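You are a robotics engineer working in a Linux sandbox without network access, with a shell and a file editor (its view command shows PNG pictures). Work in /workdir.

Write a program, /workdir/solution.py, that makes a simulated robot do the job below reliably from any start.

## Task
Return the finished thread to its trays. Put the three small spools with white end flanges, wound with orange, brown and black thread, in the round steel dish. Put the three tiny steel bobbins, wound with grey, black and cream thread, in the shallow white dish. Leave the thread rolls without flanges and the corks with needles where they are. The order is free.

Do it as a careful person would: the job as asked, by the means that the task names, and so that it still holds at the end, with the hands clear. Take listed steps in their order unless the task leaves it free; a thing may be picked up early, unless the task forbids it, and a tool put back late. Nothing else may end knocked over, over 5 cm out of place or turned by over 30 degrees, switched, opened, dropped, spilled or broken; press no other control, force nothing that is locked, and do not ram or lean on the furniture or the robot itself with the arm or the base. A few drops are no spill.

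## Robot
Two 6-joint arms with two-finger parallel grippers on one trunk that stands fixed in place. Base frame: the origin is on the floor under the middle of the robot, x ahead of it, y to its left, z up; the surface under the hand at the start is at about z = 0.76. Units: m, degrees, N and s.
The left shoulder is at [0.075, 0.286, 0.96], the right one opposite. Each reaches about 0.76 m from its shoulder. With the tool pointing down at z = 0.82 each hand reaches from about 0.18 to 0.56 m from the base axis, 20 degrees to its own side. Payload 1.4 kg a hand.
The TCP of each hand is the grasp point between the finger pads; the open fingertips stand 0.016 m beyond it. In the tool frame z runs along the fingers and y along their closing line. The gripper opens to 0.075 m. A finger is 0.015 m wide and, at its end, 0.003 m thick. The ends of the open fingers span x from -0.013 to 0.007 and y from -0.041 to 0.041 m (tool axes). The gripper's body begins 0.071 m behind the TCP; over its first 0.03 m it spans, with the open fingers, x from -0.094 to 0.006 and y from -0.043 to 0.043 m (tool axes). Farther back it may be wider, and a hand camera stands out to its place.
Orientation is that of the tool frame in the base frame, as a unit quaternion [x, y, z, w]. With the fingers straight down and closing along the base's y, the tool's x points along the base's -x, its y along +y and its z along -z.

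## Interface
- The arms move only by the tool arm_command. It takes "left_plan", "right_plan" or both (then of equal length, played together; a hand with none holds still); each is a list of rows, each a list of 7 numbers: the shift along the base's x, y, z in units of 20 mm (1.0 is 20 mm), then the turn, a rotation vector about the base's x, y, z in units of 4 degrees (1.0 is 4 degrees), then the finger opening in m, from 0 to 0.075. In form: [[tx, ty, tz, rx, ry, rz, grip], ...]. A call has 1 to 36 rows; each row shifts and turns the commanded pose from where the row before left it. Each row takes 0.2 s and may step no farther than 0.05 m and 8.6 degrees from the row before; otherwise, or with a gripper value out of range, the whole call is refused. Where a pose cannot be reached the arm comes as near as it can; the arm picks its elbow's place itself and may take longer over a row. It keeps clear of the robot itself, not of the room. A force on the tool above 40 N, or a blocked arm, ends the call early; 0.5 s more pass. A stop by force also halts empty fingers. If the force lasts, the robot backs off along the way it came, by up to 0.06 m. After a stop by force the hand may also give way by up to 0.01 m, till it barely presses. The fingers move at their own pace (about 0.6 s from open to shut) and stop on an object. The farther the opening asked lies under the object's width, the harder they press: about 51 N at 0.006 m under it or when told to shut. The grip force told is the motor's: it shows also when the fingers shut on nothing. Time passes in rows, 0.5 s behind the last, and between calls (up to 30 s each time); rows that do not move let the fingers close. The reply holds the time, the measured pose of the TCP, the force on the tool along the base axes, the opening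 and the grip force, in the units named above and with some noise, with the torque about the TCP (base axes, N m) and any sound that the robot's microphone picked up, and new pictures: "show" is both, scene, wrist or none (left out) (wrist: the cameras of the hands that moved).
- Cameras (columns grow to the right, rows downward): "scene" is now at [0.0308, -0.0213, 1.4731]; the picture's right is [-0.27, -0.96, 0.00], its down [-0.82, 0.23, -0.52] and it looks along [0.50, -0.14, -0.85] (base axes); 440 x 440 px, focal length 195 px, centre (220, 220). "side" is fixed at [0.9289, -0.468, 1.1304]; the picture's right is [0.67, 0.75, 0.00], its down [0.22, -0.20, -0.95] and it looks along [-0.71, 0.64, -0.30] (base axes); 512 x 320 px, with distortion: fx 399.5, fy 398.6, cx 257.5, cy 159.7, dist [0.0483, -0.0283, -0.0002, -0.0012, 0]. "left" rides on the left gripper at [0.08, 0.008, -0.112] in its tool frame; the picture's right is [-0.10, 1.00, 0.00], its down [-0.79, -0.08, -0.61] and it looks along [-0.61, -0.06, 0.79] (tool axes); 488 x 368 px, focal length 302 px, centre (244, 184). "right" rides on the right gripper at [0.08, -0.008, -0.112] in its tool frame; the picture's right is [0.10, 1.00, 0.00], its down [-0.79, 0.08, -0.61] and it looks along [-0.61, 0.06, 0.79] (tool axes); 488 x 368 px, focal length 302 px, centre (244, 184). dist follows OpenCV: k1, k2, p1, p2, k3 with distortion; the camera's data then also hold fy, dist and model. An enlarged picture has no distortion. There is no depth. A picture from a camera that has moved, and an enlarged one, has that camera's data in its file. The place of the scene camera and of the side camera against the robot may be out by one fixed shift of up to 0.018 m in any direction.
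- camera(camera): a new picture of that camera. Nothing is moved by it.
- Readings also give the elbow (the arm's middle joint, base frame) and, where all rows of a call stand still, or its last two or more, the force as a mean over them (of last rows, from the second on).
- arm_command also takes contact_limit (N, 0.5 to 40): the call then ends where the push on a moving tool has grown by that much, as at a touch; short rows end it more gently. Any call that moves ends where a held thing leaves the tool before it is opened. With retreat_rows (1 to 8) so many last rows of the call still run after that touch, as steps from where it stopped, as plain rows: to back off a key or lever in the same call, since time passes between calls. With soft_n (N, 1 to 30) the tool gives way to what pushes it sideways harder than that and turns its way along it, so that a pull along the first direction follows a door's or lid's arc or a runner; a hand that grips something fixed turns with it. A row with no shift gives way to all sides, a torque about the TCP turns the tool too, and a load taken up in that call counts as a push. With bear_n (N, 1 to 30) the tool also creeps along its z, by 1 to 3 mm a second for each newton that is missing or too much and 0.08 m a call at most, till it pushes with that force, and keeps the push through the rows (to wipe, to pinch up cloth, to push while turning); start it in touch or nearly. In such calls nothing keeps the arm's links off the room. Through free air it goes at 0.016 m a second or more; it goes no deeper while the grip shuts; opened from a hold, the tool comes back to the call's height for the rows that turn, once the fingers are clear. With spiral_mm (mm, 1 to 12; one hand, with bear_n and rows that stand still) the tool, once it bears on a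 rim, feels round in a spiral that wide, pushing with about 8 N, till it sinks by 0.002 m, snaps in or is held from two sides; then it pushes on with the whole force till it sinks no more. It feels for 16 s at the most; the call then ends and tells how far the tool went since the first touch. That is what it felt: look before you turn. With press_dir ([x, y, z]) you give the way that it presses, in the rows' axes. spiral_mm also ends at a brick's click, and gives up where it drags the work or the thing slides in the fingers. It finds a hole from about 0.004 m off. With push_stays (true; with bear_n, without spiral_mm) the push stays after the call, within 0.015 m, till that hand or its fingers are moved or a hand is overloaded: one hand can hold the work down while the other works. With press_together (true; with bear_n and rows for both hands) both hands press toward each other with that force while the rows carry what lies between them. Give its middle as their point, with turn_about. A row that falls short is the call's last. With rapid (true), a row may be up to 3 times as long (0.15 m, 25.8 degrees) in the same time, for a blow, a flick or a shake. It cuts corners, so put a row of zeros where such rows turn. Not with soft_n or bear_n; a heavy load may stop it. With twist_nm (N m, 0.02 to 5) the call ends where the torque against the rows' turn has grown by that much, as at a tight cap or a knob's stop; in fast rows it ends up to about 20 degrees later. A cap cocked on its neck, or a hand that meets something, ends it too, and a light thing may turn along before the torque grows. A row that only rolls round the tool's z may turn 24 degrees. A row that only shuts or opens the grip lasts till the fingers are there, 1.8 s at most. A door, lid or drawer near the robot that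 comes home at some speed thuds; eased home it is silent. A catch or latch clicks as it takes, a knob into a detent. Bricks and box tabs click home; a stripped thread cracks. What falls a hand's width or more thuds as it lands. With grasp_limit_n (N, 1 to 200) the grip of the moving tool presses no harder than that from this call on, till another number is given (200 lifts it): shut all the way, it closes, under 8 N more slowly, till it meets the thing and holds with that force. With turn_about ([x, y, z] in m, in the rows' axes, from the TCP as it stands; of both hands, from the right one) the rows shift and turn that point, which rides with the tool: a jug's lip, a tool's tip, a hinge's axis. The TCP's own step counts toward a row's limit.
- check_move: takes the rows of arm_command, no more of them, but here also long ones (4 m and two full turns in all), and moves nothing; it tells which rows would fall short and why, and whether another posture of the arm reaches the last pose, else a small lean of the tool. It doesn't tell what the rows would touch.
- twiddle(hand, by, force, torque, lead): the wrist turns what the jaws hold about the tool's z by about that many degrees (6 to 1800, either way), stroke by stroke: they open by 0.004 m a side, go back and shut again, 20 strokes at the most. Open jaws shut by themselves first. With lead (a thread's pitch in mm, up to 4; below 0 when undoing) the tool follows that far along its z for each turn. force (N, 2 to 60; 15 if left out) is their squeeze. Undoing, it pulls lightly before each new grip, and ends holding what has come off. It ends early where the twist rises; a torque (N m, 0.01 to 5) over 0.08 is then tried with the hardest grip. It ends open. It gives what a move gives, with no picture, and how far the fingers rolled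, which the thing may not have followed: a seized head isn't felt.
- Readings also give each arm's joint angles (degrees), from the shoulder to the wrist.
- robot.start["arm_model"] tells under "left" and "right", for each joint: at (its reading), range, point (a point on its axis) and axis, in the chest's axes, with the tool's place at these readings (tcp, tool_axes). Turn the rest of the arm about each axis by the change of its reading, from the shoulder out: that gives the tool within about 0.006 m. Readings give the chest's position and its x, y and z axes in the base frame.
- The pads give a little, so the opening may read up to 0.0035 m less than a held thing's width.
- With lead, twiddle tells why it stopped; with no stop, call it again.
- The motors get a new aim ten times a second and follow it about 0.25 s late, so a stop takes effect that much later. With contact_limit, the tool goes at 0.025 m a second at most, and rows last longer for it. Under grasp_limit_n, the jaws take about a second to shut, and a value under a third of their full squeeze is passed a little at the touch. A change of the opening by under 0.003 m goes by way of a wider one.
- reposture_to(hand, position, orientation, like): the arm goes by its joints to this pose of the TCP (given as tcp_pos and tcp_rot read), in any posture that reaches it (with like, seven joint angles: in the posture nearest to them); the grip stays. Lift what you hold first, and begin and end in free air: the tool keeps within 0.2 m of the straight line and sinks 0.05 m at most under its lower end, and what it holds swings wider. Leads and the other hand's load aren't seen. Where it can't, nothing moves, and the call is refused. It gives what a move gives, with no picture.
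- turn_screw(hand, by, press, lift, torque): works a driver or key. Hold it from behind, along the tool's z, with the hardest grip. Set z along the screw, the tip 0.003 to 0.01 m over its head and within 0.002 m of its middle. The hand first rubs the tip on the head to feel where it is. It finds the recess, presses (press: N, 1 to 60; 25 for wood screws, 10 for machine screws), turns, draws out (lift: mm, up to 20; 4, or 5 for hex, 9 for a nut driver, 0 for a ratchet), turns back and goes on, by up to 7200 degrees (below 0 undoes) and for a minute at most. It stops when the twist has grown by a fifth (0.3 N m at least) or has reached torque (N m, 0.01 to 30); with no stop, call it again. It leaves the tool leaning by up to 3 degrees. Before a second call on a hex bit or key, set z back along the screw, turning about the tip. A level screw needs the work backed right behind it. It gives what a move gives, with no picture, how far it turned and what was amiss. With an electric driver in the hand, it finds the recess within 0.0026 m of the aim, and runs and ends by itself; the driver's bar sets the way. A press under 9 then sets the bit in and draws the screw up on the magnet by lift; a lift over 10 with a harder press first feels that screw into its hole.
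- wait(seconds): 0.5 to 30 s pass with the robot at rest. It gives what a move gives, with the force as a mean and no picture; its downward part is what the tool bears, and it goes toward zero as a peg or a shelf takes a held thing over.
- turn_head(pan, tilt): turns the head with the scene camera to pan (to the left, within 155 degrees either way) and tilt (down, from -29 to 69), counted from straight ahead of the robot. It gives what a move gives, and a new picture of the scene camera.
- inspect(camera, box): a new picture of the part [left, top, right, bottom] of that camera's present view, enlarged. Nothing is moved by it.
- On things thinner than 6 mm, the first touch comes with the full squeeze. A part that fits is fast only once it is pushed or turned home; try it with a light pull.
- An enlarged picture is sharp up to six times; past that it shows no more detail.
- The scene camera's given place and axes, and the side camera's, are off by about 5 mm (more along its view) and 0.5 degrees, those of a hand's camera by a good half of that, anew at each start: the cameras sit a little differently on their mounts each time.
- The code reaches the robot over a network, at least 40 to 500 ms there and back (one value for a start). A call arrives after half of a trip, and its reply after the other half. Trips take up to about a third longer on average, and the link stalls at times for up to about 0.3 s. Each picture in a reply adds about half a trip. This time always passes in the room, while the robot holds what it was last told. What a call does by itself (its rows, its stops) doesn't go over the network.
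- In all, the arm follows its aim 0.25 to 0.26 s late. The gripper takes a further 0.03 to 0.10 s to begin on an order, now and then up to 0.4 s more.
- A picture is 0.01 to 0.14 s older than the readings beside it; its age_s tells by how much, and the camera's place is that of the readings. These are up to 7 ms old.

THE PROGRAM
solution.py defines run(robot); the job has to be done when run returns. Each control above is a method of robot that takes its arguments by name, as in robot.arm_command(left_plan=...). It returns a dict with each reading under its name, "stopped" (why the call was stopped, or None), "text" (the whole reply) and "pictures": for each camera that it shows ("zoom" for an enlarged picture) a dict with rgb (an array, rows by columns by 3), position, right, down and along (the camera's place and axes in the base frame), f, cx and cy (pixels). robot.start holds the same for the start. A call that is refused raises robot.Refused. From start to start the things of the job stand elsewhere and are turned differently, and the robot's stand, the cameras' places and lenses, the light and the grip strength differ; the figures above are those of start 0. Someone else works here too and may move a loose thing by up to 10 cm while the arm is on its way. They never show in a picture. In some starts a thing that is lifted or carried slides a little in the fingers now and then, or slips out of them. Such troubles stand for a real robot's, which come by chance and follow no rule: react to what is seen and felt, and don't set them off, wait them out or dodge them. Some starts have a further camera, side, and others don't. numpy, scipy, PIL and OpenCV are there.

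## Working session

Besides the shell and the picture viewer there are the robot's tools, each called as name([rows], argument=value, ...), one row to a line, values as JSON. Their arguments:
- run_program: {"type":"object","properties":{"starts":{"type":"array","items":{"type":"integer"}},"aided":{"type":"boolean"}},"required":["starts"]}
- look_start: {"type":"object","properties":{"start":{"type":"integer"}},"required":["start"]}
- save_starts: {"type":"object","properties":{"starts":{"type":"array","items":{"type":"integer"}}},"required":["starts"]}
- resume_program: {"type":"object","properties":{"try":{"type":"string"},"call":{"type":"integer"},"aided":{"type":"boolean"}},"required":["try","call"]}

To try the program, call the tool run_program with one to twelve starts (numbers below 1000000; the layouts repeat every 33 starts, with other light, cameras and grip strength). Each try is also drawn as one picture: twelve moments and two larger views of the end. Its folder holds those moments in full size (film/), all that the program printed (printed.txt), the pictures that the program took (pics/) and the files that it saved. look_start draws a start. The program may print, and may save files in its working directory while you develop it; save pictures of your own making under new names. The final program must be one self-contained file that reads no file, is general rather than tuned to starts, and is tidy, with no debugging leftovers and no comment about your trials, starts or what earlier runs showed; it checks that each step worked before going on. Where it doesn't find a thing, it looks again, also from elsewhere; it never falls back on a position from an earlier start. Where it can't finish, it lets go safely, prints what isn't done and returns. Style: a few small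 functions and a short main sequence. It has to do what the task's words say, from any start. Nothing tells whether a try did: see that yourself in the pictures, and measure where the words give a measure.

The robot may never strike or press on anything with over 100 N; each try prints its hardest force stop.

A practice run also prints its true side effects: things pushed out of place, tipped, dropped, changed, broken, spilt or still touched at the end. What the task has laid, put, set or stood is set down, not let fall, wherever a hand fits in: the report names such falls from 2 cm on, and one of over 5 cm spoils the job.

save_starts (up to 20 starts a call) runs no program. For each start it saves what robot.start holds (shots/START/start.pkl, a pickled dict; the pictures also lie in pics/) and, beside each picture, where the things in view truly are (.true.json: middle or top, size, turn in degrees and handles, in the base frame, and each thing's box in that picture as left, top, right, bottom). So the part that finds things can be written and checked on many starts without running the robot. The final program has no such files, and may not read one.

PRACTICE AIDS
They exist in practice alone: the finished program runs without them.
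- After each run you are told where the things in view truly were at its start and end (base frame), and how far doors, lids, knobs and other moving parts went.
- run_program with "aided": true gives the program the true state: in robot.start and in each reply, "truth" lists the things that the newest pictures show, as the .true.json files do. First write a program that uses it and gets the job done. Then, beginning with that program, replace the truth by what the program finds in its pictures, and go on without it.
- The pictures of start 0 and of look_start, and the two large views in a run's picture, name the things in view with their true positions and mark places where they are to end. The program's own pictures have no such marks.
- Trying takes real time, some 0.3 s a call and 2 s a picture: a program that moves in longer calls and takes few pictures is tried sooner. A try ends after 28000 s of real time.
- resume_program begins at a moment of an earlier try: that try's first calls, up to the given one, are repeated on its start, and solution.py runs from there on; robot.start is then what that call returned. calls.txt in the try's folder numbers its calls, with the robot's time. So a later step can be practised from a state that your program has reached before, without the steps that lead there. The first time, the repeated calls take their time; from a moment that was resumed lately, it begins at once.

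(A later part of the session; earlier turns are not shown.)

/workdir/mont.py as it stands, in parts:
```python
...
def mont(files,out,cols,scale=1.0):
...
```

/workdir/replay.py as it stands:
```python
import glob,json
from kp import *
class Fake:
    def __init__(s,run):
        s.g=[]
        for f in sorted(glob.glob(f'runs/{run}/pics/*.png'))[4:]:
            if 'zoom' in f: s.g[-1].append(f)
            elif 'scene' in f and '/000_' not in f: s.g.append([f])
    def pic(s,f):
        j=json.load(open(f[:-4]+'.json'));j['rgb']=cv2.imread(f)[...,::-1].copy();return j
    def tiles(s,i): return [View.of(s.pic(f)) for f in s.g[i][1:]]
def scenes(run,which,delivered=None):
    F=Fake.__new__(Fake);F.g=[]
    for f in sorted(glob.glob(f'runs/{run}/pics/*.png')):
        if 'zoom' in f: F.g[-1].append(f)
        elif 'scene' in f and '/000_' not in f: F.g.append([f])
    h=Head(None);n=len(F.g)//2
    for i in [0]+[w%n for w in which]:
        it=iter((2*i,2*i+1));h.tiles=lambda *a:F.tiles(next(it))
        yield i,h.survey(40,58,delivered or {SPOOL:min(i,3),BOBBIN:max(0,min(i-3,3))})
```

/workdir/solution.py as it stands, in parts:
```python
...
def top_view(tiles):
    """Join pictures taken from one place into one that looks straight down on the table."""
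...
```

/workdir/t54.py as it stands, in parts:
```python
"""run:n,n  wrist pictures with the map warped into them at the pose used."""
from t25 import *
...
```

resume_program(try="068_start420156", call=273, aided=true)

```text
start 420156: the program ran to its end; ended at 669 s after 10 calls; force stops 0; side effects: none; picture: runs/071_start420156/film.png
truly, at the start (base frame, m): thread spool middle [0.382, -0.053, 0.777], turned -96.0 degrees; bobbin dish middle [0.455, 0.08, 0.781], turned -90.0 degrees; thread spool middle [0.526, -0.048, 0.777], turned -94.0 degrees; thread spool middle [0.461, -0.053, 0.777], turned -96.0 degrees; bobbin middle [0.527, -0.156, 0.77], turned -86.0 degrees; button dish middle [0.59, 0.06, 0.772], turned -90.0 degrees; bobbin middle [0.491, -0.154, 0.77], turned -75.0 degrees; bobbin middle [0.419, -0.139, 0.766], turned 147.0 degrees; sewing needle middle [0.346, -0.161, 0.787], turned 56.0 degrees; sewing needle middle [0.344, -0.166, 0.781], turned 56.0 degrees; sewing needle middle [0.339, -0.171, 0.779], turned 57.0 degrees; sewing needle middle [0.341, -0.152, 0.785], turned 57.0 degrees; sewing needle middle [0.345, -0.158, 0.78], turned 56.0 degrees; sewing needle middle [0.339, -0.162, 0.774], turned 57.0 degrees; printed needle cork middle [0.295, -0.161, 0.775], turned 64.0 degrees; sewing needle middle [0.344, -0.148, 0.777], turned 57.0 degrees
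truly, at the end (base frame, m): thread spool middle [0.423, 0.076, 0.791], turned 15.0 degrees; bobbin dish middle [0.455, 0.08, 0.781], turned -90.0 degrees; thread spool middle [0.474, 0.066, 0.791], turned 76.0 degrees; thread spool middle [0.46, 0.114, 0.791], turned -65.0 degrees; bobbin middle [0.582, 0.051, 0.778], turned 151.0 degrees; button dish middle [0.59, 0.059, 0.772], turned -91.0 degrees; bobbin middle [0.598, 0.082, 0.779], turned 87.0 degrees; bobbin middle [0.601, 0.043, 0.774], turned 151.0 degrees; thread end middle [0.562, 0.037, 0.771]; bag lining middle [0.384, 0.366, 0.775], its own corners [[0.277, 0.485, 0.774], [0.282, 0.253, 0.774], [0.475, 0.252, 0.776], [0.47, 0.485, 0.776]], 100% lying open; felt-covered pressing board middle [0.38, 0.37, 0.767], turned -90.0 degrees; wrapped thread roll middle [0.707, 0.002, 0.789], turned -90.0 degrees; wrapped thread roll middle [0.61, -0.097, 0.79], turned -90.0 degrees; waxed thread roll middle [0.685, -0.146, 0.787], turned -90.0 degrees; wrapped thread roll middle [0.803, 0.008, 0.791], turned -90.0 degrees; plain needle cork middle [0.367, -0.1, 0.774], turned 52.0 degrees
[0.58, 0.0775, 0.8058] 0.0149 [('bo', [0.582, 0.051, 0.778], 151.0, 90), ('bu', [0.59, 0.059, 0.772], -91.0, 0), ('bo', [0.598, 0.082, 0.779], 87.0, 90), ('bo', [0.601, 0.043, 0.774], 151.0, 0)]
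[0.5812, 0.0763, 0.8063] 0.0149 []
[0.5795, 0.0762, 0.8051] 0.0149 []
[0.5788, 0.0755, 0.8049] 0.0149 []
[0.578, 0.0739, 0.8037] 0.0149 []
[0.5774, 0.0738, 0.8049] 0.0149 []
[0.578, 0.0746, 0.8105] 0.0149 []
[0.5779, 0.0747, 0.8105] 0.0199 []
[0.552, 0.0752, 0.861] 0.0199 []
[0.5521, 0.0752, 0.8611] 0.0 []
```

resume_program(try="068_start420156", call=273, aided=true)

```text
start 420156: the program ran to its end; ended at 669 s after 10 calls; force stops 0; side effects: none; picture: runs/072_start420156/film.png
truly, at the start (base frame, m): thread spool middle [0.382, -0.053, 0.777], turned -96.0 degrees; bobbin dish middle [0.455, 0.08, 0.781], turned -90.0 degrees; thread spool middle [0.526, -0.048, 0.777], turned -94.0 degrees; thread spool middle [0.461, -0.053, 0.777], turned -96.0 degrees; bobbin middle [0.527, -0.156, 0.77], turned -86.0 degrees; button dish middle [0.59, 0.06, 0.772], turned -90.0 degrees; bobbin middle [0.491, -0.154, 0.77], turned -75.0 degrees; bobbin middle [0.419, -0.139, 0.766], turned 147.0 degrees; sewing needle middle [0.346, -0.161, 0.787], turned 56.0 degrees; sewing needle middle [0.344, -0.166, 0.781], turned 56.0 degrees; sewing needle middle [0.339, -0.171, 0.779], turned 57.0 degrees; sewing needle middle [0.341, -0.152, 0.785], turned 57.0 degrees; sewing needle middle [0.345, -0.158, 0.78], turned 56.0 degrees; sewing needle middle [0.339, -0.162, 0.774], turned 57.0 degrees; printed needle cork middle [0.295, -0.161, 0.775], turned 64.0 degrees; sewing needle middle [0.344, -0.148, 0.777], turned 57.0 degrees
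truly, at the end (base frame, m): thread spool middle [0.423, 0.076, 0.791], turned 15.0 degrees; bobbin dish middle [0.455, 0.08, 0.781], turned -90.0 degrees; thread spool middle [0.474, 0.066, 0.791], turned 76.0 degrees; thread spool middle [0.46, 0.114, 0.791], turned -65.0 degrees; bobbin middle [0.585, 0.052, 0.779], turned -47.0 degrees; button dish middle [0.59, 0.059, 0.772], turned -91.0 degrees; bobbin middle [0.595, 0.067, 0.774], turned -12.0 degrees; bobbin middle [0.604, 0.04, 0.774], turned 150.0 degrees; thread end middle [0.573, 0.046, 0.771]; bag lining middle [0.384, 0.366, 0.775], its own corners [[0.277, 0.485, 0.774], [0.282, 0.253, 0.774], [0.475, 0.252, 0.776], [0.47, 0.485, 0.776]], 100% lying open; felt-covered pressing board middle [0.38, 0.37, 0.767], turned -90.0 degrees; wrapped thread roll middle [0.707, 0.002, 0.789], turned -90.0 degrees; wrapped thread roll middle [0.61, -0.097, 0.79], turned -90.0 degrees; waxed thread roll middle [0.685, -0.146, 0.787], turned -90.0 degrees; plain needle cork middle [0.367, -0.1, 0.774], turned 52.0 degrees; wrapped thread roll middle [0.803, 0.008, 0.791], turned -90.0 degrees
[0.58, 0.0775, 0.8058] 0.0149 [('bo', [0.585, 0.052, 0.779], -47.0, 90), ('bu', [0.59, 0.059, 0.772], -91.0, 0), ('bo', [0.595, 0.067, 0.774], -12.0, 0), ('bo', [0.604, 0.04, 0.774], 150.0, 0)]
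[0.581, 0.0765, 0.8063] 0.0149 []
[0.5796, 0.0765, 0.8052] 0.0149 []
[0.5787, 0.0752, 0.8043] 0.0149 []
[0.5782, 0.0741, 0.8038] 0.0149 []
[0.5779, 0.0742, 0.8054] 0.0149 []
[0.5777, 0.0744, 0.809] 0.0149 []
[0.5771, 0.0743, 0.8105] 0.0199 []
[0.5515, 0.0747, 0.8593] 0.0199 []
[0.5509, 0.0747, 0.8594] 0.0001 []
```

```bash
cd /workdir && cp core.py solution.py
```

```text
(no output)
```

```bash
cd /workdir && cmp solution.py core_v23.py && python3 - <<'E'
import glob,random,re,os
used={int(d.split('start')[1]) for d in glob.glob('runs/*start*')}|{int(x) for x in os.listdir('shots') if x.isdigit()}
done={int(d.split('start')[1])%33 for d in glob.glob('runs/068_*')}
print(sorted(done))
out=[]
while len(out)<10:
    n=random.randrange(1000,999999)
    if n not in used and n%33 not in done: out.append(n);done.add(n%33)
print(out,[n%33 for n in out])
E
```

```text
[0, 16, 21, 23, 25, 26, 28, 29, 30, 32]
[781966, 147194, 287313, 186408, 80344, 552031, 530026, 967902, 733165, 297666] [31, 14, 15, 24, 22, 7, 13, 12, 4, 6]
```

run_program(starts=[781966,147194,287313,186408,80344,552031,530026,967902,733165,297666])

```text
start 781966: the program ran to its end; ended at 720 s after 294 calls; force stops 0; side effects: none; picture: runs/073_start781966/film.png
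truly, at the start (base frame, m): thread spool middle [0.382, -0.003, 0.777], turned -96.0 degrees; bobbin dish middle [0.455, 0.13, 0.781], turned -90.0 degrees; thread spool middle [0.526, 0.002, 0.777], turned -94.0 degrees; thread spool middle [0.461, -0.003, 0.777], turned -96.0 degrees; bobbin middle [0.527, -0.106, 0.77], turned -86.0 degrees; button dish middle [0.59, 0.11, 0.772], turned -90.0 degrees; bobbin middle [0.491, -0.104, 0.77], turned -75.0 degrees; bobbin middle [0.413, -0.099, 0.766], turned -136.0 degrees; sewing needle middle [0.346, -0.111, 0.787], turned 56.0 degrees; sewing needle middle [0.342, -0.102, 0.785], turned 57.0 degrees; sewing needle middle [0.344, -0.116, 0.781], turned 56.0 degrees; sewing needle middle [0.345, -0.108, 0.78], turned 56.0 degrees; sewing needle middle [0.339, -0.121, 0.779], turned 57.0 degrees; printed needle cork middle [0.295, -0.111, 0.775], turned 64.0 degrees; sewing needle middle [0.344, -0.098, 0.777], turned 57.0 degrees; sewing needle middle [0.34, -0.112, 0.774], turned 57.0 degrees
truly, at the end (base frame, m): thread spool middle [0.414, 0.144, 0.791], turned 164.0 degrees; bobbin dish middle [0.455, 0.13, 0.781], turned -90.0 degrees; thread spool middle [0.466, 0.102, 0.791], turned -126.0 degrees; thread spool middle [0.472, 0.162, 0.791], turned -88.0 degrees; bobbin middle [0.61, 0.105, 0.774], turned -44.0 degrees; button dish middle [0.592, 0.107, 0.772], turned -81.0 degrees; bobbin middle [0.603, 0.125, 0.778], turned -149.0 degrees; bobbin middle [0.569, 0.11, 0.774], turned -147.0 degrees; zip pull middle [0.323, -0.341, 0.765], turned to -0.0 degrees (shut 0.0, open 165.0); zip slider middle [0.312, -0.341, 0.762], slid to -0.0 (shut 0.0, open 0.312); zip tape middle [0.309, -0.341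, 0.762], turned to 0.0 degrees (shut 0.0, open 100.0); zip tape middle [0.369, -0.344, 0.761], turned to 0.0 degrees (shut 0.0, open 100.0); zip tape middle [0.354, -0.311, 0.763], turned to -0.0 degrees (shut 0.0, open 100.0); zip tape middle [0.286, -0.309, 0.764], turned to 0.0 degrees (shut 0.0, open 100.0); zip tape middle [0.351, -0.289, 0.762], turned to 0.0 degrees (shut 0.0, open 100.0); bag lining middle [0.384, 0.416, 0.775], its own corners [[0.277, 0.535, 0.774], [0.282, 0.303, 0.774], [0.475, 0.302, 0.776], [0.47, 0.535, 0.776]], 100% lying open
truly, parts that move: zip pull turns from 0 (shut) to 165 (open) degrees: -0 at the start, -0 to -0 on the way, -0 at the end; zip slider slides from 0 (shut) to 312 (open) mm: -0 at the start, -0 to -0 on the way, -0 at the end; zip tape turns from 0 (shut) to 100 (open) degrees: 0 at the start, 0 to 0 on the way, 0 at the end; zip tape turns from 0 (shut) to 100 (open) degrees: 0 at the start, 0 to 0 on the way, 0 at the end; zip tape turns from 0 (shut) to 100 (open) degrees: -0 at the start, -0 to -0 on the way, -0 at the end; zip tape turns from 0 (shut) to 100 (open) degrees: 0 at the start, 0 to 0 on the way, 0 at the end; zip tape turns from 0 (shut) to 100 (open) degrees: 0 at the start, -0.5 to 0 on the way, -0.2 at the end; zip tape turns from 0 (shut) to 100 (open) degrees: 0 at the start, 0 to 0 on the way, 0 at the end
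Done: all spools and bobbins are in their dishes

start 147194: the program ran to its end; ended at 655 s after 306 calls; force stops 0; side effects: none; picture: runs/073_start147194/film.png
truly, at the start (base frame, m): thread spool middle [0.332, -0.053, 0.777], turned -96.0 degrees; bobbin dish middle [0.405, 0.08, 0.781], turned -90.0 degrees; thread spool middle [0.476, -0.048, 0.777], turned -94.0 degrees; thread spool middle [0.411, -0.053, 0.777], turned -96.0 degrees; bobbin middle [0.477, -0.156, 0.77], turned -86.0 degrees; button dish middle [0.54, 0.06, 0.772], turned -90.0 degrees; bobbin middle [0.441, -0.154, 0.77], turned -75.0 degrees; bobbin middle [0.37, -0.153, 0.766], turned -78.0 degrees; sewing needle middle [0.296, -0.161, 0.787], turned 56.0 degrees; sewing needle middle [0.294, -0.166, 0.781], turned 56.0 degrees; sewing needle middle [0.291, -0.152, 0.785], turned 57.0 degrees; sewing needle middle [0.289, -0.171, 0.779], turned 57.0 degrees; sewing needle middle [0.295, -0.158, 0.78], turned 56.0 degrees; sewing needle middle [0.289, -0.162, 0.774], turned 57.0 degrees; zip tape middle [0.345, -0.227, 0.762], turned to 0.6 degrees (shut 0.0, open 100.0); sewing needle middle [0.294, -0.148, 0.777], turned 57.0 degrees
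truly, at the end (base frame, m): thread spool middle [0.374, 0.051, 0.791], turned -135.0 degrees; bobbin dish middle [0.405, 0.08, 0.781], turned -90.0 degrees; thread spool middle [0.431, 0.066, 0.791], turned -46.0 degrees; thread spool middle [0.383, 0.109, 0.791], turned -76.0 degrees; bobbin middle [0.526, 0.043, 0.778], turned -73.0 degrees; button dish middle [0.54, 0.06, 0.772], turned -90.0 degrees; bobbin middle [0.53, 0.072, 0.778], turned -91.0 degrees; bobbin middle [0.556, 0.046, 0.774], turned -116.0 degrees; bag lining middle [0.334, 0.366, 0.775], its own corners [[0.227, 0.485, 0.774], [0.232, 0.253, 0.774], [0.425, 0.252, 0.776], [0.42, 0.485, 0.776]], 100% lying open; felt-covered pressing board middle [0.33, 0.37, 0.767], turned -90.0 degrees; zip tape middle [0.304, -0.361, 0.763], turned to -0.0 degrees (shut 0.0, open 100.0); zip tape middle [0.319, -0.394, 0.761], turned to 0.0 degrees (shut 0.0, open 100.0); fine metal zip middle [0.367, -0.361, 0.764], turned -90.0 degrees; zip tape middle [0.301, -0.339, 0.762], turned to 0.0 degrees (shut 0.0, open 100.0); zip tape middle [0.362, -0.343, 0.762], turned to -0.0 degrees (shut 0.0, open 100.0); zip tape middle [0.346, -0.328, 0.761], turned to -0.0 degrees (shut 0.0, open 100.0)
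truly, parts that move: zip tape turns from 0 (shut) to 100 (open) degrees: 0.6 at the start, -0.5 to 0.8 on the way, -0.5 at the end; zip tape turns from 0 (shut) to 100 (open) degrees: -0 at the start, -0 to -0 on the way, -0 at the end; zip tape turns from 0 (shut) to 100 (open) degrees: 0 at the start, 0 to 0 on the way, 0 at the end; zip tape turns from 0 (shut) to 100 (open) degrees: 0 at the start, 0 to 0 on the way, 0 at the end; zip tape turns from 0 (shut) to 100 (open) degrees: -0 at the start, -0 to -0 on the way, -0 at the end; zip tape turns from 0 (shut) to 100 (open) degrees: -0 at the start, -0 to -0 on the way, -0 at the end; zip tape turns from 0 (shut) to 100 (open) degrees: -0.5 at the start, -0.5 to -0.5 on the way, -0.5 at the end; zip tape turns from 0 (shut) to 100 (open) degrees: -0.2 at the start, -0.2 to -0.2 on the way, -0.2 at the end
Done: all spools and bobbins are in their dishes

start 287313: the program ran to its end; ended at 794 s after 352 calls; force stops 0; side effects: none; picture: runs/073_start287313/film.png
truly, at the start (base frame, m): thread spool middle [0.382, -0.053, 0.777], turned -96.0 degrees; bobbin dish middle [0.455, 0.08, 0.781], turned -90.0 degrees; thread spool middle [0.526, -0.048, 0.777], turned -94.0 degrees; thread spool middle [0.461, -0.053, 0.777], turned -96.0 degrees; bobbin middle [0.527, -0.156, 0.77], turned -86.0 degrees; button dish middle [0.59, 0.06, 0.772], turned -90.0 degrees; bobbin middle [0.491, -0.154, 0.77], turned -75.0 degrees; bobbin middle [0.415, -0.14, 0.766], turned -13.0 degrees; sewing needle middle [0.346, -0.161, 0.787], turned 56.0 degrees; sewing needle middle [0.344, -0.166, 0.781], turned 56.0 degrees; sewing needle middle [0.341, -0.152, 0.785], turned 57.0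 degrees; sewing needle middle [0.339, -0.171, 0.779], turned 57.0 degrees; sewing needle middle [0.345, -0.158, 0.78], turned 56.0 degrees; sewing needle middle [0.339, -0.162, 0.774], turned 57.0 degrees; printed needle cork middle [0.295, -0.161, 0.775], turned 64.0 degrees; sewing needle middle [0.344, -0.148, 0.777], turned 57.0 degrees
truly, at the end (base frame, m): thread spool middle [0.42, 0.084, 0.791], turned -8.0 degrees; bobbin dish middle [0.455, 0.08, 0.781], turned -90.0 degrees; thread spool middle [0.474, 0.11, 0.791], turned -120.0 degrees; thread spool middle [0.459, 0.049, 0.791], turned -134.0 degrees; bobbin middle [0.579, 0.055, 0.779], turned 109.0 degrees; button dish middle [0.59, 0.06, 0.772], turned -90.0 degrees; bobbin middle [0.603, 0.048, 0.779], turned 142.0 degrees; bobbin middle [0.604, 0.079, 0.774], turned 100.0 degrees; bag lining middle [0.384, 0.366, 0.775], its own corners [[0.277, 0.485, 0.774], [0.282, 0.253, 0.774], [0.475, 0.252, 0.776], [0.47, 0.485, 0.776]], 100% lying open; zip pull middle [0.323, -0.391, 0.765], turned to -0.0 degrees (shut 0.0, open 165.0); zip tape middle [0.354, -0.361, 0.763], turned to -0.0 degrees (shut 0.0, open 100.0); felt-covered pressing board middle [0.38, 0.37, 0.767], turned -90.0 degrees; zip slider middle [0.312, -0.391, 0.762], slid to -0.0 (shut 0.0, open 0.312); zip tape middle [0.309, -0.392, 0.762], turned to 0.0 degrees (shut 0.0, open 100.0); zip tape middle [0.351, -0.339, 0.762], turned to 0.0 degrees (shut 0.0, open 100.0); zip tape middle [0.369, -0.394, 0.761], turned to 0.0 degrees (shut 0.0, open 100.0)
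truly, parts that move: zip pull turns from 0 (shut) to 165 (open) degrees: -0 at the start, -0 to -0 on the way, -0 at the end; zip tape turns from 0 (shut) to 100 (open) degrees: -0 at the start, -0 to -0 on the way, -0 at the end; zip slider slides from 0 (shut) to 312 (open) mm: -0 at the start, -0 to -0 on the way, -0 at the end; zip tape turns from 0 (shut) to 100 (open) degrees: 0 at the start, 0 to 0 on the way, 0 at the end; zip tape turns from 0 (shut) to 100 (open) degrees: 0 at the start, 0 to 0 on the way, 0 at the end; zip tape turns from 0 (shut) to 100 (open) degrees: 0 at the start, 0 to 0 on the way, 0 at the end; zip tape turns from 0 (shut) to 100 (open) degrees: -0 at the start, -0.5 to 0.8 on the way, -0.5 at the end; zip tape turns from 0 (shut) to 100 (open) degrees: -0 at the start, -0 to -0 on the way, -0 at the end
Done: all spools and bobbins are in their dishes

start 186408: the program ran to its end; ended at 715 s after 287 calls; force stops 0; side effects: none; picture: runs/073_start186408/film.png
truly, at the start (base frame, m): thread spool middle [0.332, 0.047, 0.777], turned -96.0 degrees; bobbin dish middle [0.405, 0.18, 0.781], turned -90.0 degrees; thread spool middle [0.476, 0.052, 0.777], turned -94.0 degrees; thread spool middle [0.411, 0.047, 0.777], turned -96.0 degrees; bobbin middle [0.477, -0.056, 0.77], turned -86.0 degrees; button dish middle [0.54, 0.16, 0.772], turned -90.0 degrees; bobbin middle [0.441, -0.054, 0.77], turned -75.0 degrees; bobbin middle [0.404, -0.032, 0.766], turned 49.0 degrees; sewing needle middle [0.296, -0.061, 0.787], turned 56.0 degrees; sewing needle middle [0.292, -0.052, 0.785], turned 57.0 degrees; sewing needle middle [0.294, -0.066, 0.781], turned 56.0 degrees; sewing needle middle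 [0.289, -0.071, 0.779], turned 57.0 degrees; sewing needle middle [0.295, -0.058, 0.78], turned 56.0 degrees; printed needle cork middle [0.245, -0.061, 0.775], turned 64.0 degrees; sewing needle middle [0.294, -0.048, 0.777], turned 57.0 degrees; sewing needle middle [0.29, -0.062, 0.774], turned 57.0 degrees
truly, at the end (base frame, m): thread spool middle [0.422, 0.208, 0.791], turned -118.0 degrees; bobbin dish middle [0.405, 0.18, 0.781], turned -90.0 degrees; thread spool middle [0.373, 0.177, 0.791], turned -173.0 degrees; thread spool middle [0.423, 0.156, 0.791], turned -3.0 degrees; bobbin middle [0.528, 0.173, 0.778], turned -85.0 degrees; button dish middle [0.54, 0.16, 0.772], turned -90.0 degrees; bobbin middle [0.538, 0.139, 0.778], turned -124.0 degrees; bobbin middle [0.55, 0.174, 0.774], turned -37.0 degrees; zip tape middle [0.319, -0.294, 0.761], turned to 0.0 degrees (shut 0.0, open 100.0); bag lining middle [0.334, 0.466, 0.775], its own corners [[0.227, 0.585, 0.774], [0.232, 0.353, 0.774], [0.425, 0.352, 0.776], [0.42, 0.585, 0.776]], 100% lying open; zip tape middle [0.379, -0.301, 0.762], turned to -0.0 degrees (shut 0.0, open 100.0); zip pull middle [0.273, -0.291, 0.765], turned to -0.0 degrees (shut 0.0, open 165.0); felt-covered pressing board middle [0.33, 0.47, 0.767], turned -90.0 degrees; zip slider middle [0.262, -0.291, 0.762], slid to -0.0 (shut 0.0, open 0.312); zip tape middle [0.259, -0.291, 0.762], turned to 0.0 degrees (shut 0.0, open 100.0); zip tape middle [0.304, -0.261, 0.763], turned to -0.0 degrees (shut 0.0, open 100.0)
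truly, parts that move: zip tape turns from 0 (shut) to 100 (open) degrees: 0 at the start, 0 to 0 on the way, 0 at the end; zip tape turns from 0 (shut) to 100 (open) degrees: -0 at the start, -0 to -0 on the way, -0 at the end; zip pull turns from 0 (shut) to 165 (open) degrees: -0 at the start, -0 to -0 on the way, -0 at the end; zip slider slides from 0 (shut) to 312 (open) mm: -0 at the start, -0 to -0 on the way, -0 at the end; zip tape turns from 0 (shut) to 100 (open) degrees: 0 at the start, 0 to 0 on the way, 0 at the end; zip tape turns from 0 (shut) to 100 (open) degrees: -0 at the start, -0 to -0 on the way, -0 at the end; zip tape turns from 0 (shut) to 100 (open) degrees: 0 at the start, 0 to 0.8 on the way, 0.8 at the end; zip tape turns from 0 (shut) to 100 (open) degrees: 0.8 at the start, 0.8 to 0.8 on the way, 0.8 at the end
Done: all spools and bobbins are in their dishes

start 80344: the program ran to its end; ended at 766 s after 316 calls; force stops 0; side effects: none; picture: runs/073_start80344/film.png
truly, at the start (base frame, m): thread spool middle [0.382, -0.003, 0.777], turned -96.0 degrees; bobbin dish middle [0.455, 0.13, 0.781], turned -90.0 degrees; thread spool middle [0.526, 0.002, 0.777], turned -94.0 degrees; thread spool middle [0.461, -0.003, 0.777], turned -96.0 degrees; bobbin middle [0.527, -0.106, 0.77], turned -86.0 degrees; button dish middle [0.59, 0.11, 0.772], turned -90.0 degrees; bobbin middle [0.491, -0.104, 0.77], turned -75.0 degrees; bobbin middle [0.423, -0.087, 0.766], turned -14.0 degrees; sewing needle middle [0.346, -0.111, 0.787], turned 56.0 degrees; sewing needle middle [0.341, -0.102, 0.785], turned 57.0 degrees; sewing needle middle [0.344, -0.116, 0.781], turned 56.0 degrees; sewing needle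 middle [0.339, -0.121, 0.779], turned 57.0 degrees; sewing needle middle [0.345, -0.108, 0.78], turned 56.0 degrees; sewing needle middle [0.344, -0.098, 0.777], turned 57.0 degrees; printed needle cork middle [0.295, -0.111, 0.775], turned 64.0 degrees; sewing needle middle [0.339, -0.112, 0.774], turned 57.0 degrees
truly, at the end (base frame, m): thread spool middle [0.44, 0.154, 0.791], turned -51.0 degrees; bobbin dish middle [0.455, 0.13, 0.781], turned -90.0 degrees; thread spool middle [0.433, 0.104, 0.791], turned -111.0 degrees; thread spool middle [0.487, 0.131, 0.791], turned -140.0 degrees; bobbin middle [0.589, 0.098, 0.779], turned 133.0 degrees; button dish middle [0.59, 0.11, 0.772], turned -90.0 degrees; bobbin middle [0.601, 0.121, 0.779], turned -133.0 degrees; bobbin middle [0.573, 0.116, 0.774], turned 45.0 degrees; zip pull middle [0.323, -0.341, 0.765], turned to -0.0 degrees (shut 0.0, open 165.0); zip slider middle [0.312, -0.341, 0.762], slid to -0.0 (shut 0.0, open 0.312); zip tape middle [0.309, -0.342, 0.762], turned to 0.0 degrees (shut 0.0, open 100.0); zip tape middle [0.369, -0.344, 0.761], turned to 0.0 degrees (shut 0.0, open 100.0); bag lining middle [0.384, 0.416, 0.775], its own corners [[0.277, 0.535, 0.774], [0.282, 0.303, 0.774], [0.475, 0.302, 0.776], [0.47, 0.535, 0.776]], 100% lying open; zip tape middle [0.354, -0.311, 0.763], turned to -0.0 degrees (shut 0.0, open 100.0); zip tape middle [0.286, -0.309, 0.764], turned to 0.0 degrees (shut 0.0, open 100.0); felt-covered pressing board middle [0.38, 0.42, 0.767], turned -90.0 degrees
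truly, parts that move: zip pull turns from 0 (shut) to 165 (open) degrees: -0 at the start, -0 to -0 on the way, -0 at the end; zip slider slides from 0 (shut) to 312 (open) mm: -0 at the start, -0 to -0 on the way, -0 at the end; zip tape turns from 0 (shut) to 100 (open) degrees: 0 at the start, 0 to 0 on the way, 0 at the end; zip tape turns from 0 (shut) to 100 (open) degrees: 0 at the start, 0 to 0 on the way, 0 at the end; zip tape turns from 0 (shut) to 100 (open) degrees: -0 at the start, -0 to -0 on the way, -0 at the end; zip tape turns from 0 (shut) to 100 (open) degrees: 0 at the start, 0 to 0 on the way, 0 at the end; zip tape turns from 0 (shut) to 100 (open) degrees: 0 at the start, -0.5 to 0 on the way, -0.2 at the end; zip tape turns from 0 (shut) to 100 (open) degrees: 0 at the start, 0 to 0 on the way, 0 at the end
Done: all spools and bobbins are in their dishes

start 552031: the program ran to its end; ended at 661 s after 300 calls; force stops 0; side effects: none; picture: runs/073_start552031/film.png
truly, at the start (base frame, m): thread spool middle [0.332, -0.053, 0.777], turned -96.0 degrees; bobbin dish middle [0.405, 0.08, 0.781], turned -90.0 degrees; thread spool middle [0.476, -0.048, 0.777], turned -94.0 degrees; thread spool middle [0.411, -0.053, 0.777], turned -96.0 degrees; bobbin middle [0.477, -0.156, 0.77], turned -86.0 degrees; button dish middle [0.54, 0.06, 0.772], turned -90.0 degrees; bobbin middle [0.441, -0.154, 0.77], turned -75.0 degrees; bobbin middle [0.378, -0.148, 0.766], turned 92.0 degrees; sewing needle middle [0.296, -0.161, 0.787], turned 56.0 degrees; sewing needle middle [0.291, -0.152, 0.785], turned 57.0 degrees; sewing needle middle [0.294, -0.166, 0.781], turned 56.0 degrees; sewing needle middle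 [0.295, -0.158, 0.78], turned 56.0 degrees; sewing needle middle [0.289, -0.171, 0.779], turned 57.0 degrees; sewing needle middle [0.294, -0.148, 0.777], turned 57.0 degrees; sewing needle middle [0.289, -0.162, 0.774], turned 57.0 degrees; sewing needle middle [0.293, -0.153, 0.772], turned 57.0 degrees
truly, at the end (base frame, m): thread spool middle [0.367, 0.061, 0.791], turned -154.0 degrees; bobbin dish middle [0.405, 0.08, 0.781], turned -90.0 degrees; thread spool middle [0.395, 0.109, 0.791], turned -60.0 degrees; thread spool middle [0.423, 0.056, 0.791], turned 98.0 degrees; bobbin middle [0.531, 0.059, 0.778], turned 81.0 degrees; button dish middle [0.54, 0.06, 0.772], turned -90.0 degrees; bobbin middle [0.562, 0.069, 0.779], turned 106.0 degrees; bobbin middle [0.546, 0.042, 0.774], turned 100.0 degrees; bag lining middle [0.334, 0.366, 0.775], its own corners [[0.227, 0.485, 0.774], [0.232, 0.253, 0.774], [0.425, 0.252, 0.776], [0.42, 0.485, 0.776]], 100% lying open; felt-covered pressing board middle [0.33, 0.37, 0.767], turned -90.0 degrees; zip tape middle [0.304, -0.361, 0.763], turned to -0.0 degrees (shut 0.0, open 100.0); zip tape middle [0.319, -0.394, 0.761], turned to 0.0 degrees (shut 0.0, open 100.0); fine metal zip middle [0.367, -0.361, 0.764], turned -90.0 degrees; zip tape middle [0.301, -0.339, 0.762], turned to 0.0 degrees (shut 0.0, open 100.0); zip tape middle [0.362, -0.343, 0.762], turned to -0.0 degrees (shut 0.0, open 100.0); zip tape middle [0.346, -0.328, 0.761], turned to -0.0 degrees (shut 0.0, open 100.0)
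truly, parts that move: zip tape turns from 0 (shut) to 100 (open) degrees: -0 at the start, -0 to -0 on the way, -0 at the end; zip tape turns from 0 (shut) to 100 (open) degrees: 0 at the start, 0 to 0 on the way, 0 at the end; zip tape turns from 0 (shut) to 100 (open) degrees: 0 at the start, 0 to 0 on the way, 0 at the end; zip tape turns from 0 (shut) to 100 (open) degrees: -0 at the start, -0 to -0 on the way, -0 at the end; zip tape turns from 0 (shut) to 100 (open) degrees: -0 at the start, -0 to -0 on the way, -0 at the end; zip tape turns from 0 (shut) to 100 (open) degrees: -0 at the start, -0.2 to -0 on the way, -0.2 at the end; zip pull turns from 0 (shut) to 165 (open) degrees: -0 at the start, -0 to -0 on the way, -0 at the end; zip tape turns from 0 (shut) to 100 (open) degrees: -0 at the start, -0 to -0 on the way, -0 at the end
Done: all spools and bobbins are in their dishes

start 530026: the program ran to its end; ended at 720 s after 296 calls; force stops 0; side effects: none; picture: runs/073_start530026/film.png
truly, at the start (base frame, m): thread spool middle [0.332, -0.003, 0.777], turned -96.0 degrees; bobbin dish middle [0.405, 0.13, 0.781], turned -90.0 degrees; thread spool middle [0.476, 0.002, 0.777], turned -94.0 degrees; thread spool middle [0.411, -0.003, 0.777], turned -96.0 degrees; bobbin middle [0.477, -0.106, 0.77], turned -86.0 degrees; button dish middle [0.54, 0.11, 0.772], turned -90.0 degrees; bobbin middle [0.441, -0.104, 0.77], turned -75.0 degrees; bobbin middle [0.393, -0.1, 0.766], turned -79.0 degrees; sewing needle middle [0.296, -0.111, 0.787], turned 56.0 degrees; sewing needle middle [0.291, -0.102, 0.785], turned 57.0 degrees; sewing needle middle [0.294, -0.116, 0.781], turned 56.0 degrees; sewing needle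 middle [0.289, -0.121, 0.779], turned 57.0 degrees; sewing needle middle [0.295, -0.108, 0.78], turned 56.0 degrees; sewing needle middle [0.294, -0.098, 0.777], turned 57.0 degrees; sewing needle middle [0.289, -0.112, 0.774], turned 57.0 degrees; sewing needle middle [0.293, -0.103, 0.772], turned 57.0 degrees
truly, at the end (base frame, m): thread spool middle [0.414, 0.167, 0.791], turned -109.0 degrees; bobbin dish middle [0.405, 0.13, 0.781], turned -90.0 degrees; thread spool middle [0.424, 0.108, 0.791], turned -57.0 degrees; thread spool middle [0.371, 0.131, 0.791], turned -168.0 degrees; bobbin middle [0.536, 0.123, 0.774], turned 41.0 degrees; button dish middle [0.54, 0.11, 0.772], turned -90.0 degrees; bobbin middle [0.563, 0.097, 0.776], turned -9.0 degrees; bobbin middle [0.529, 0.096, 0.774], turned -178.0 degrees; bag lining middle [0.334, 0.416, 0.775], its own corners [[0.227, 0.535, 0.774], [0.232, 0.303, 0.774], [0.425, 0.302, 0.776], [0.42, 0.535, 0.776]], 100% lying open; felt-covered pressing board middle [0.33, 0.42, 0.767], turned -90.0 degrees; zip tape middle [0.319, -0.344, 0.761], turned to 0.0 degrees (shut 0.0, open 100.0); zip tape middle [0.304, -0.311, 0.763], turned to -0.0 degrees (shut 0.0, open 100.0); zip pull middle [0.273, -0.341, 0.765], turned to -0.0 degrees (shut 0.0, open 165.0); zip tape middle [0.379, -0.352, 0.762], turned to -0.0 degrees (shut 0.0, open 100.0); fine metal zip middle [0.367, -0.311, 0.764], turned -90.0 degrees; zip tape middle [0.362, -0.293, 0.762], turned to -0.0 degrees (shut 0.0, open 100.0)
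truly, parts that move: zip tape turns from 0 (shut) to 100 (open) degrees: 0 at the start, 0 to 0 on the way, 0 at the end; zip tape turns from 0 (shut) to 100 (open) degrees: -0 at the start, -0 to -0 on the way, -0 at the end; zip pull turns from 0 (shut) to 165 (open) degrees: -0 at the start, -0 to -0 on the way, -0 at the end; zip tape turns from 0 (shut) to 100 (open) degrees: -0 at the start, -0 to -0 on the way, -0 at the end; zip tape turns from 0 (shut) to 100 (open) degrees: 0 at the start, 0 to 0 on the way, 0 at the end; zip slider slides from 0 (shut) to 312 (open) mm: -0 at the start, -0 to -0 on the way, -0 at the end; zip tape turns from 0 (shut) to 100 (open) degrees: -0 at the start, -0 to -0 on the way, -0 at the end; zip tape turns from 0 (shut) to 100 (open) degrees: 0 at the start, 0 to 0 on the way, 0 at the end
Done: all spools and bobbins are in their dishes

start 967902: the program ran to its end; ended at 738 s after 298 calls; force stops 0; side effects: none; picture: runs/073_start967902/film.png
truly, at the start (base frame, m): thread spool middle [0.382, -0.053, 0.777], turned -96.0 degrees; bobbin dish middle [0.455, 0.08, 0.781], turned -90.0 degrees; thread spool middle [0.526, -0.048, 0.777], turned -94.0 degrees; thread spool middle [0.461, -0.053, 0.777], turned -96.0 degrees; bobbin middle [0.527, -0.156, 0.77], turned -86.0 degrees; button dish middle [0.59, 0.06, 0.772], turned -90.0 degrees; bobbin middle [0.491, -0.154, 0.77], turned -75.0 degrees; bobbin middle [0.404, -0.155, 0.766], turned 98.0 degrees; sewing needle middle [0.346, -0.161, 0.787], turned 56.0 degrees; sewing needle middle [0.341, -0.152, 0.785], turned 57.0 degrees; sewing needle middle [0.344, -0.166, 0.781], turned 56.0 degrees; printed needle cork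 middle [0.295, -0.161, 0.775], turned 64.0 degrees; sewing needle middle [0.339, -0.171, 0.779], turned 57.0 degrees; sewing needle middle [0.345, -0.158, 0.78], turned 56.0 degrees; sewing needle middle [0.344, -0.148, 0.777], turned 57.0 degrees; sewing needle middle [0.339, -0.162, 0.774], turned 57.0 degrees
truly, at the end (base frame, m): thread spool middle [0.436, 0.054, 0.791], turned 53.0 degrees; bobbin dish middle [0.455, 0.08, 0.781], turned -90.0 degrees; thread spool middle [0.451, 0.115, 0.791], turned -120.0 degrees; thread spool middle [0.488, 0.076, 0.791], turned -35.0 degrees; bobbin middle [0.575, 0.056, 0.779], turned -39.0 degrees; button dish middle [0.59, 0.06, 0.772], turned -90.0 degrees; bobbin middle [0.616, 0.076, 0.778], turned 4.0 degrees; bobbin middle [0.596, 0.041, 0.774], turned 19.0 degrees; bag lining middle [0.384, 0.366, 0.775], its own corners [[0.277, 0.485, 0.774], [0.282, 0.253, 0.774], [0.475, 0.252, 0.776], [0.47, 0.485, 0.776]], 100% lying open; felt-covered pressing board middle [0.38, 0.37, 0.767], turned -90.0 degrees; zip pull middle [0.323, -0.391, 0.765], turned to -0.0 degrees (shut 0.0, open 165.0); zip tape middle [0.354, -0.361, 0.763], turned to -0.0 degrees (shut 0.0, open 100.0); zip slider middle [0.312, -0.391, 0.762], slid to -0.0 (shut 0.0, open 0.312); zip tape middle [0.351, -0.339, 0.762], turned to 0.0 degrees (shut 0.0, open 100.0); zip tape middle [0.309, -0.392, 0.762], turned to 0.0 degrees (shut 0.0, open 100.0); zip tape middle [0.369, -0.394, 0.761], turned to 0.0 degrees (shut 0.0, open 100.0)
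truly, parts that move: zip pull turns from 0 (shut) to 165 (open) degrees: -0 at the start, -0 to -0 on the way, -0 at the end; zip tape turns from 0 (shut) to 100 (open) degrees: -0 at the start, -0 to -0 on the way, -0 at the end; zip slider slides from 0 (shut) to 312 (open) mm: -0 at the start, -0 to -0 on the way, -0 at the end; zip tape turns from 0 (shut) to 100 (open) degrees: 0 at the start, 0 to 0 on the way, 0 at the end; zip tape turns from 0 (shut) to 100 (open) degrees: 0 at the start, 0 to 0 on the way, 0 at the end; zip tape turns from 0 (shut) to 100 (open) degrees: 0 at the start, 0 to 0 on the way, 0 at the end; zip tape turns from 0 (shut) to 100 (open) degrees: -0 at the start, -0.5 to 1 on the way, 1 at the end; zip tape turns from 0 (shut) to 100 (open) degrees: 0 at the start, 0 to 0 on the way, 0 at the end
Done: all spools and bobbins are in their dishes

start 733165: the program ran to its end; ended at 689 s after 297 calls; force stops 0; side effects: none; picture: runs/073_start733165/film.png
truly, at the start (base frame, m): thread spool middle [0.332, -0.053, 0.777], turned -96.0 degrees; bobbin dish middle [0.405, 0.08, 0.781], turned -90.0 degrees; thread spool middle [0.476, -0.048, 0.777], turned -94.0 degrees; thread spool middle [0.411, -0.053, 0.777], turned -96.0 degrees; bobbin middle [0.477, -0.156, 0.77], turned -86.0 degrees; button dish middle [0.547, 0.071, 0.772], turned -90.0 degrees; bobbin middle [0.441, -0.154, 0.77], turned -75.0 degrees; bobbin middle [0.406, -0.097, 0.766], turned -100.0 degrees; sewing needle middle [0.296, -0.161, 0.787], turned 56.0 degrees; sewing needle middle [0.291, -0.152, 0.785], turned 57.0 degrees; sewing needle middle [0.294, -0.166, 0.781], turned 56.0 degrees; sewing needle middle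 [0.295, -0.158, 0.78], turned 56.0 degrees; sewing needle middle [0.289, -0.171, 0.779], turned 57.0 degrees; sewing needle middle [0.294, -0.148, 0.777], turned 57.0 degrees; sewing needle middle [0.289, -0.162, 0.774], turned 57.0 degrees; sewing needle middle [0.293, -0.153, 0.772], turned 57.0 degrees
truly, at the end (base frame, m): thread spool middle [0.376, 0.055, 0.791], turned -140.0 degrees; bobbin dish middle [0.405, 0.08, 0.781], turned -90.0 degrees; thread spool middle [0.399, 0.114, 0.791], turned -137.0 degrees; thread spool middle [0.431, 0.057, 0.791], turned -12.0 degrees; bobbin middle [0.541, 0.063, 0.779], turned -39.0 degrees; button dish middle [0.547, 0.071, 0.772], turned -90.0 degrees; bobbin middle [0.548, 0.086, 0.779], turned 95.0 degrees; bobbin middle [0.557, 0.05, 0.774], turned 171.0 degrees; bag lining middle [0.334, 0.366, 0.775], its own corners [[0.227, 0.485, 0.774], [0.232, 0.253, 0.774], [0.425, 0.252, 0.776], [0.42, 0.485, 0.776]], 100% lying open; felt-covered pressing board middle [0.33, 0.37, 0.767], turned -90.0 degrees; zip tape middle [0.304, -0.361, 0.763], turned to -0.0 degrees (shut 0.0, open 100.0); zip tape middle [0.301, -0.339, 0.762], turned to 0.0 degrees (shut 0.0, open 100.0); fine metal zip middle [0.367, -0.361, 0.764], turned -90.0 degrees; zip tape middle [0.319, -0.394, 0.761], turned to 0.0 degrees (shut 0.0, open 100.0); zip tape middle [0.362, -0.343, 0.762], turned to -0.0 degrees (shut 0.0, open 100.0); zip tape middle [0.346, -0.328, 0.761], turned to -0.0 degrees (shut 0.0, open 100.0)
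truly, parts that move: zip tape turns from 0 (shut) to 100 (open) degrees: -0 at the start, -0 to -0 on the way, -0 at the end; zip tape turns from 0 (shut) to 100 (open) degrees: 0 at the start, 0 to 0 on the way, 0 at the end; zip tape turns from 0 (shut) to 100 (open) degrees: 0 at the start, 0 to 0 on the way, 0 at the end; zip tape turns from 0 (shut) to 100 (open) degrees: -0 at the start, -0 to -0 on the way, -0 at the end; zip tape turns from 0 (shut) to 100 (open) degrees: -0 at the start, -0 to -0 on the way, -0 at the end; zip tape turns from 0 (shut) to 100 (open) degrees: -0 at the start, -0.2 to -0 on the way, -0.2 at the end; zip pull turns from 0 (shut) to 165 (open) degrees: -0 at the start, -0 to -0 on the way, -0 at the end; zip tape turns from 0 (shut) to 100 (open) degrees: -0 at the start, -0 to -0 on the way, -0 at the end
Done: all spools and bobbins are in their dishes

start 297666: the program ran to its end; ended at 631 s after 284 calls; force stops 0; side effects: none; picture: runs/073_start297666/film.png
truly, at the start (base frame, m): thread spool middle [0.282, 0.047, 0.777], turned -96.0 degrees; bobbin dish middle [0.355, 0.18, 0.781], turned -90.0 degrees; thread spool middle [0.426, 0.052, 0.777], turned -94.0 degrees; thread spool middle [0.361, 0.047, 0.777], turned -96.0 degrees; bobbin middle [0.427, -0.056, 0.77], turned -86.0 degrees; button dish middle [0.49, 0.16, 0.772], turned -90.0 degrees; bobbin middle [0.391, -0.054, 0.77], turned -75.0 degrees; bobbin middle [0.36, -0.008, 0.766], turned -54.0 degrees; sewing needle middle [0.246, -0.061, 0.787], turned 56.0 degrees; sewing needle middle [0.244, -0.066, 0.781], turned 56.0 degrees; zip pull middle [0.362, -0.112, 0.766], turned to -0.0 degrees (shut 0.0, open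 165.0); sewing needle middle [0.242, -0.052, 0.785], turned 57.0 degrees; zip tape middle [0.295, -0.127, 0.762], turned to 0.6 degrees (shut 0.0, open 100.0); zip tape middle [0.32, -0.089, 0.762], turned to -0.5 degrees (shut 0.0, open 100.0); zip tape middle [0.302, -0.147, 0.761], turned to -0.0 degrees (shut 0.0, open 100.0); zip tape middle [0.351, -0.13, 0.762], turned to -0.7 degrees (shut 0.0, open 100.0)
truly, at the end (base frame, m): thread spool middle [0.319, 0.202, 0.791], turned 149.0 degrees; bobbin dish middle [0.355, 0.18, 0.781], turned -90.0 degrees; thread spool middle [0.351, 0.151, 0.791], turned 72.0 degrees; thread spool middle [0.375, 0.201, 0.791], turned -102.0 degrees; bobbin middle [0.468, 0.172, 0.778], turned -75.0 degrees; button dish middle [0.49, 0.16, 0.772], turned -90.0 degrees; bobbin middle [0.49, 0.146, 0.778], turned -120.0 degrees; bobbin middle [0.497, 0.177, 0.774], turned 41.0 degrees; zip tape middle [0.329, -0.301, 0.762], turned to -0.0 degrees (shut 0.0, open 100.0); two-way coil zip middle [0.387, -0.31, 0.764], turned -90.0 degrees; zip tape middle [0.269, -0.294, 0.761], turned to 0.0 degrees (shut 0.0, open 100.0); bag lining middle [0.284, 0.466, 0.775], its own corners [[0.177, 0.585, 0.774], [0.182, 0.353, 0.774], [0.375, 0.352, 0.776], [0.37, 0.585, 0.776]], 100% lying open; zip pull middle [0.378, -0.269, 0.768], turned to -0.0 degrees (shut 0.0, open 165.0); fine metal zip middle [0.317, -0.261, 0.764], turned -90.0 degrees; zip tape middle [0.378, -0.271, 0.765], turned to -0.1 degrees (shut 0.0, open 100.0); zip slider middle [0.385, -0.27, 0.765], slid to 0.0 (shut 0.0, open 0.176)
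truly, parts that move: zip pull turns from 0 (shut) to 165 (open) degrees: -0 at the start, -0 to -0 on the way, -0 at the end; zip tape turns from 0 (shut) to 100 (open) degrees: 0.6 at the start, 0.6 to 0.6 on the way, 0.6 at the end; zip tape turns from 0 (shut) to 100 (open) degrees: -0.5 at the start, -0.5 to -0.5 on the way, -0.5 at the end; zip tape turns from 0 (shut) to 100 (open) degrees: -0 at the start, -0 to -0 on the way, -0 at the end; zip tape turns from 0 (shut) to 100 (open) degrees: -0.7 at the start, -0.7 to -0.7 on the way, -0.7 at the end; zip tape turns from 0 (shut) to 100 (open) degrees: -0 at the start, -0 to -0 on the way, -0 at the end; zip tape turns from 0 (shut) to 100 (open) degrees: 0 at the start, 0 to 0 on the way, 0 at the end; zip tape turns from 0 (shut) to 100 (open) degrees: -0.1 at the start, -0.1 to -0.1 on the way, -0.1 at the end
Done: all spools and bobbins are in their dishes
```

```bash
cd /workdir && cat > t111.py <<'E'
from replay import *
ims=[]
for d in sorted(glob.glob('runs/073_*')):
    run=d[5:]
    F=Fake.__new__(Fake);F.g=[]
    for f in sorted(glob.glob(f'runs/{run}/pics/*.png')):
        if 'zoom' in f: F.g[-1].append(f)
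        elif 'scene' in f and '/000_' not in f: F.g.append([f])
    top=top_view(F.tiles(len(F.g)-2))
    wrist=[f for f in glob.glob(f'runs/{run}/pics/*.png') if ('left' in f or 'right' in f) and '/000_' not in f]
    print(run,'surveys',len(F.g)//2,'wrist pictures',len(wrist))
    im=np.ascontiguousarray(top.rgb[80:680,100:740,::-1]);cv2.putText(im,run,(6,590),0,.9,(0,255,255),2);ims.append(im)
mont(ims,'v/a.png',4,.72)
E
python3 t111.py; cmp solution.py core_v23.py && echo same; grep -nE "open\(|pickle|truth|imwrite|import os" solution.py; python3 -m pyflakes solution.py 2>/dev/null
```

```text
073_start147194 surveys 7 wrist pictures 30
073_start186408 surveys 7 wrist pictures 30
073_start287313 surveys 10 wrist pictures 30
073_start297666 surveys 7 wrist pictures 30
073_start530026 surveys 7 wrist pictures 30
073_start552031 surveys 7 wrist pictures 30
073_start733165 surveys 7 wrist pictures 30
073_start781966 surveys 7 wrist pictures 30
073_start80344 surveys 8 wrist pictures 30
073_start967902 surveys 7 wrist pictures 30
same
```

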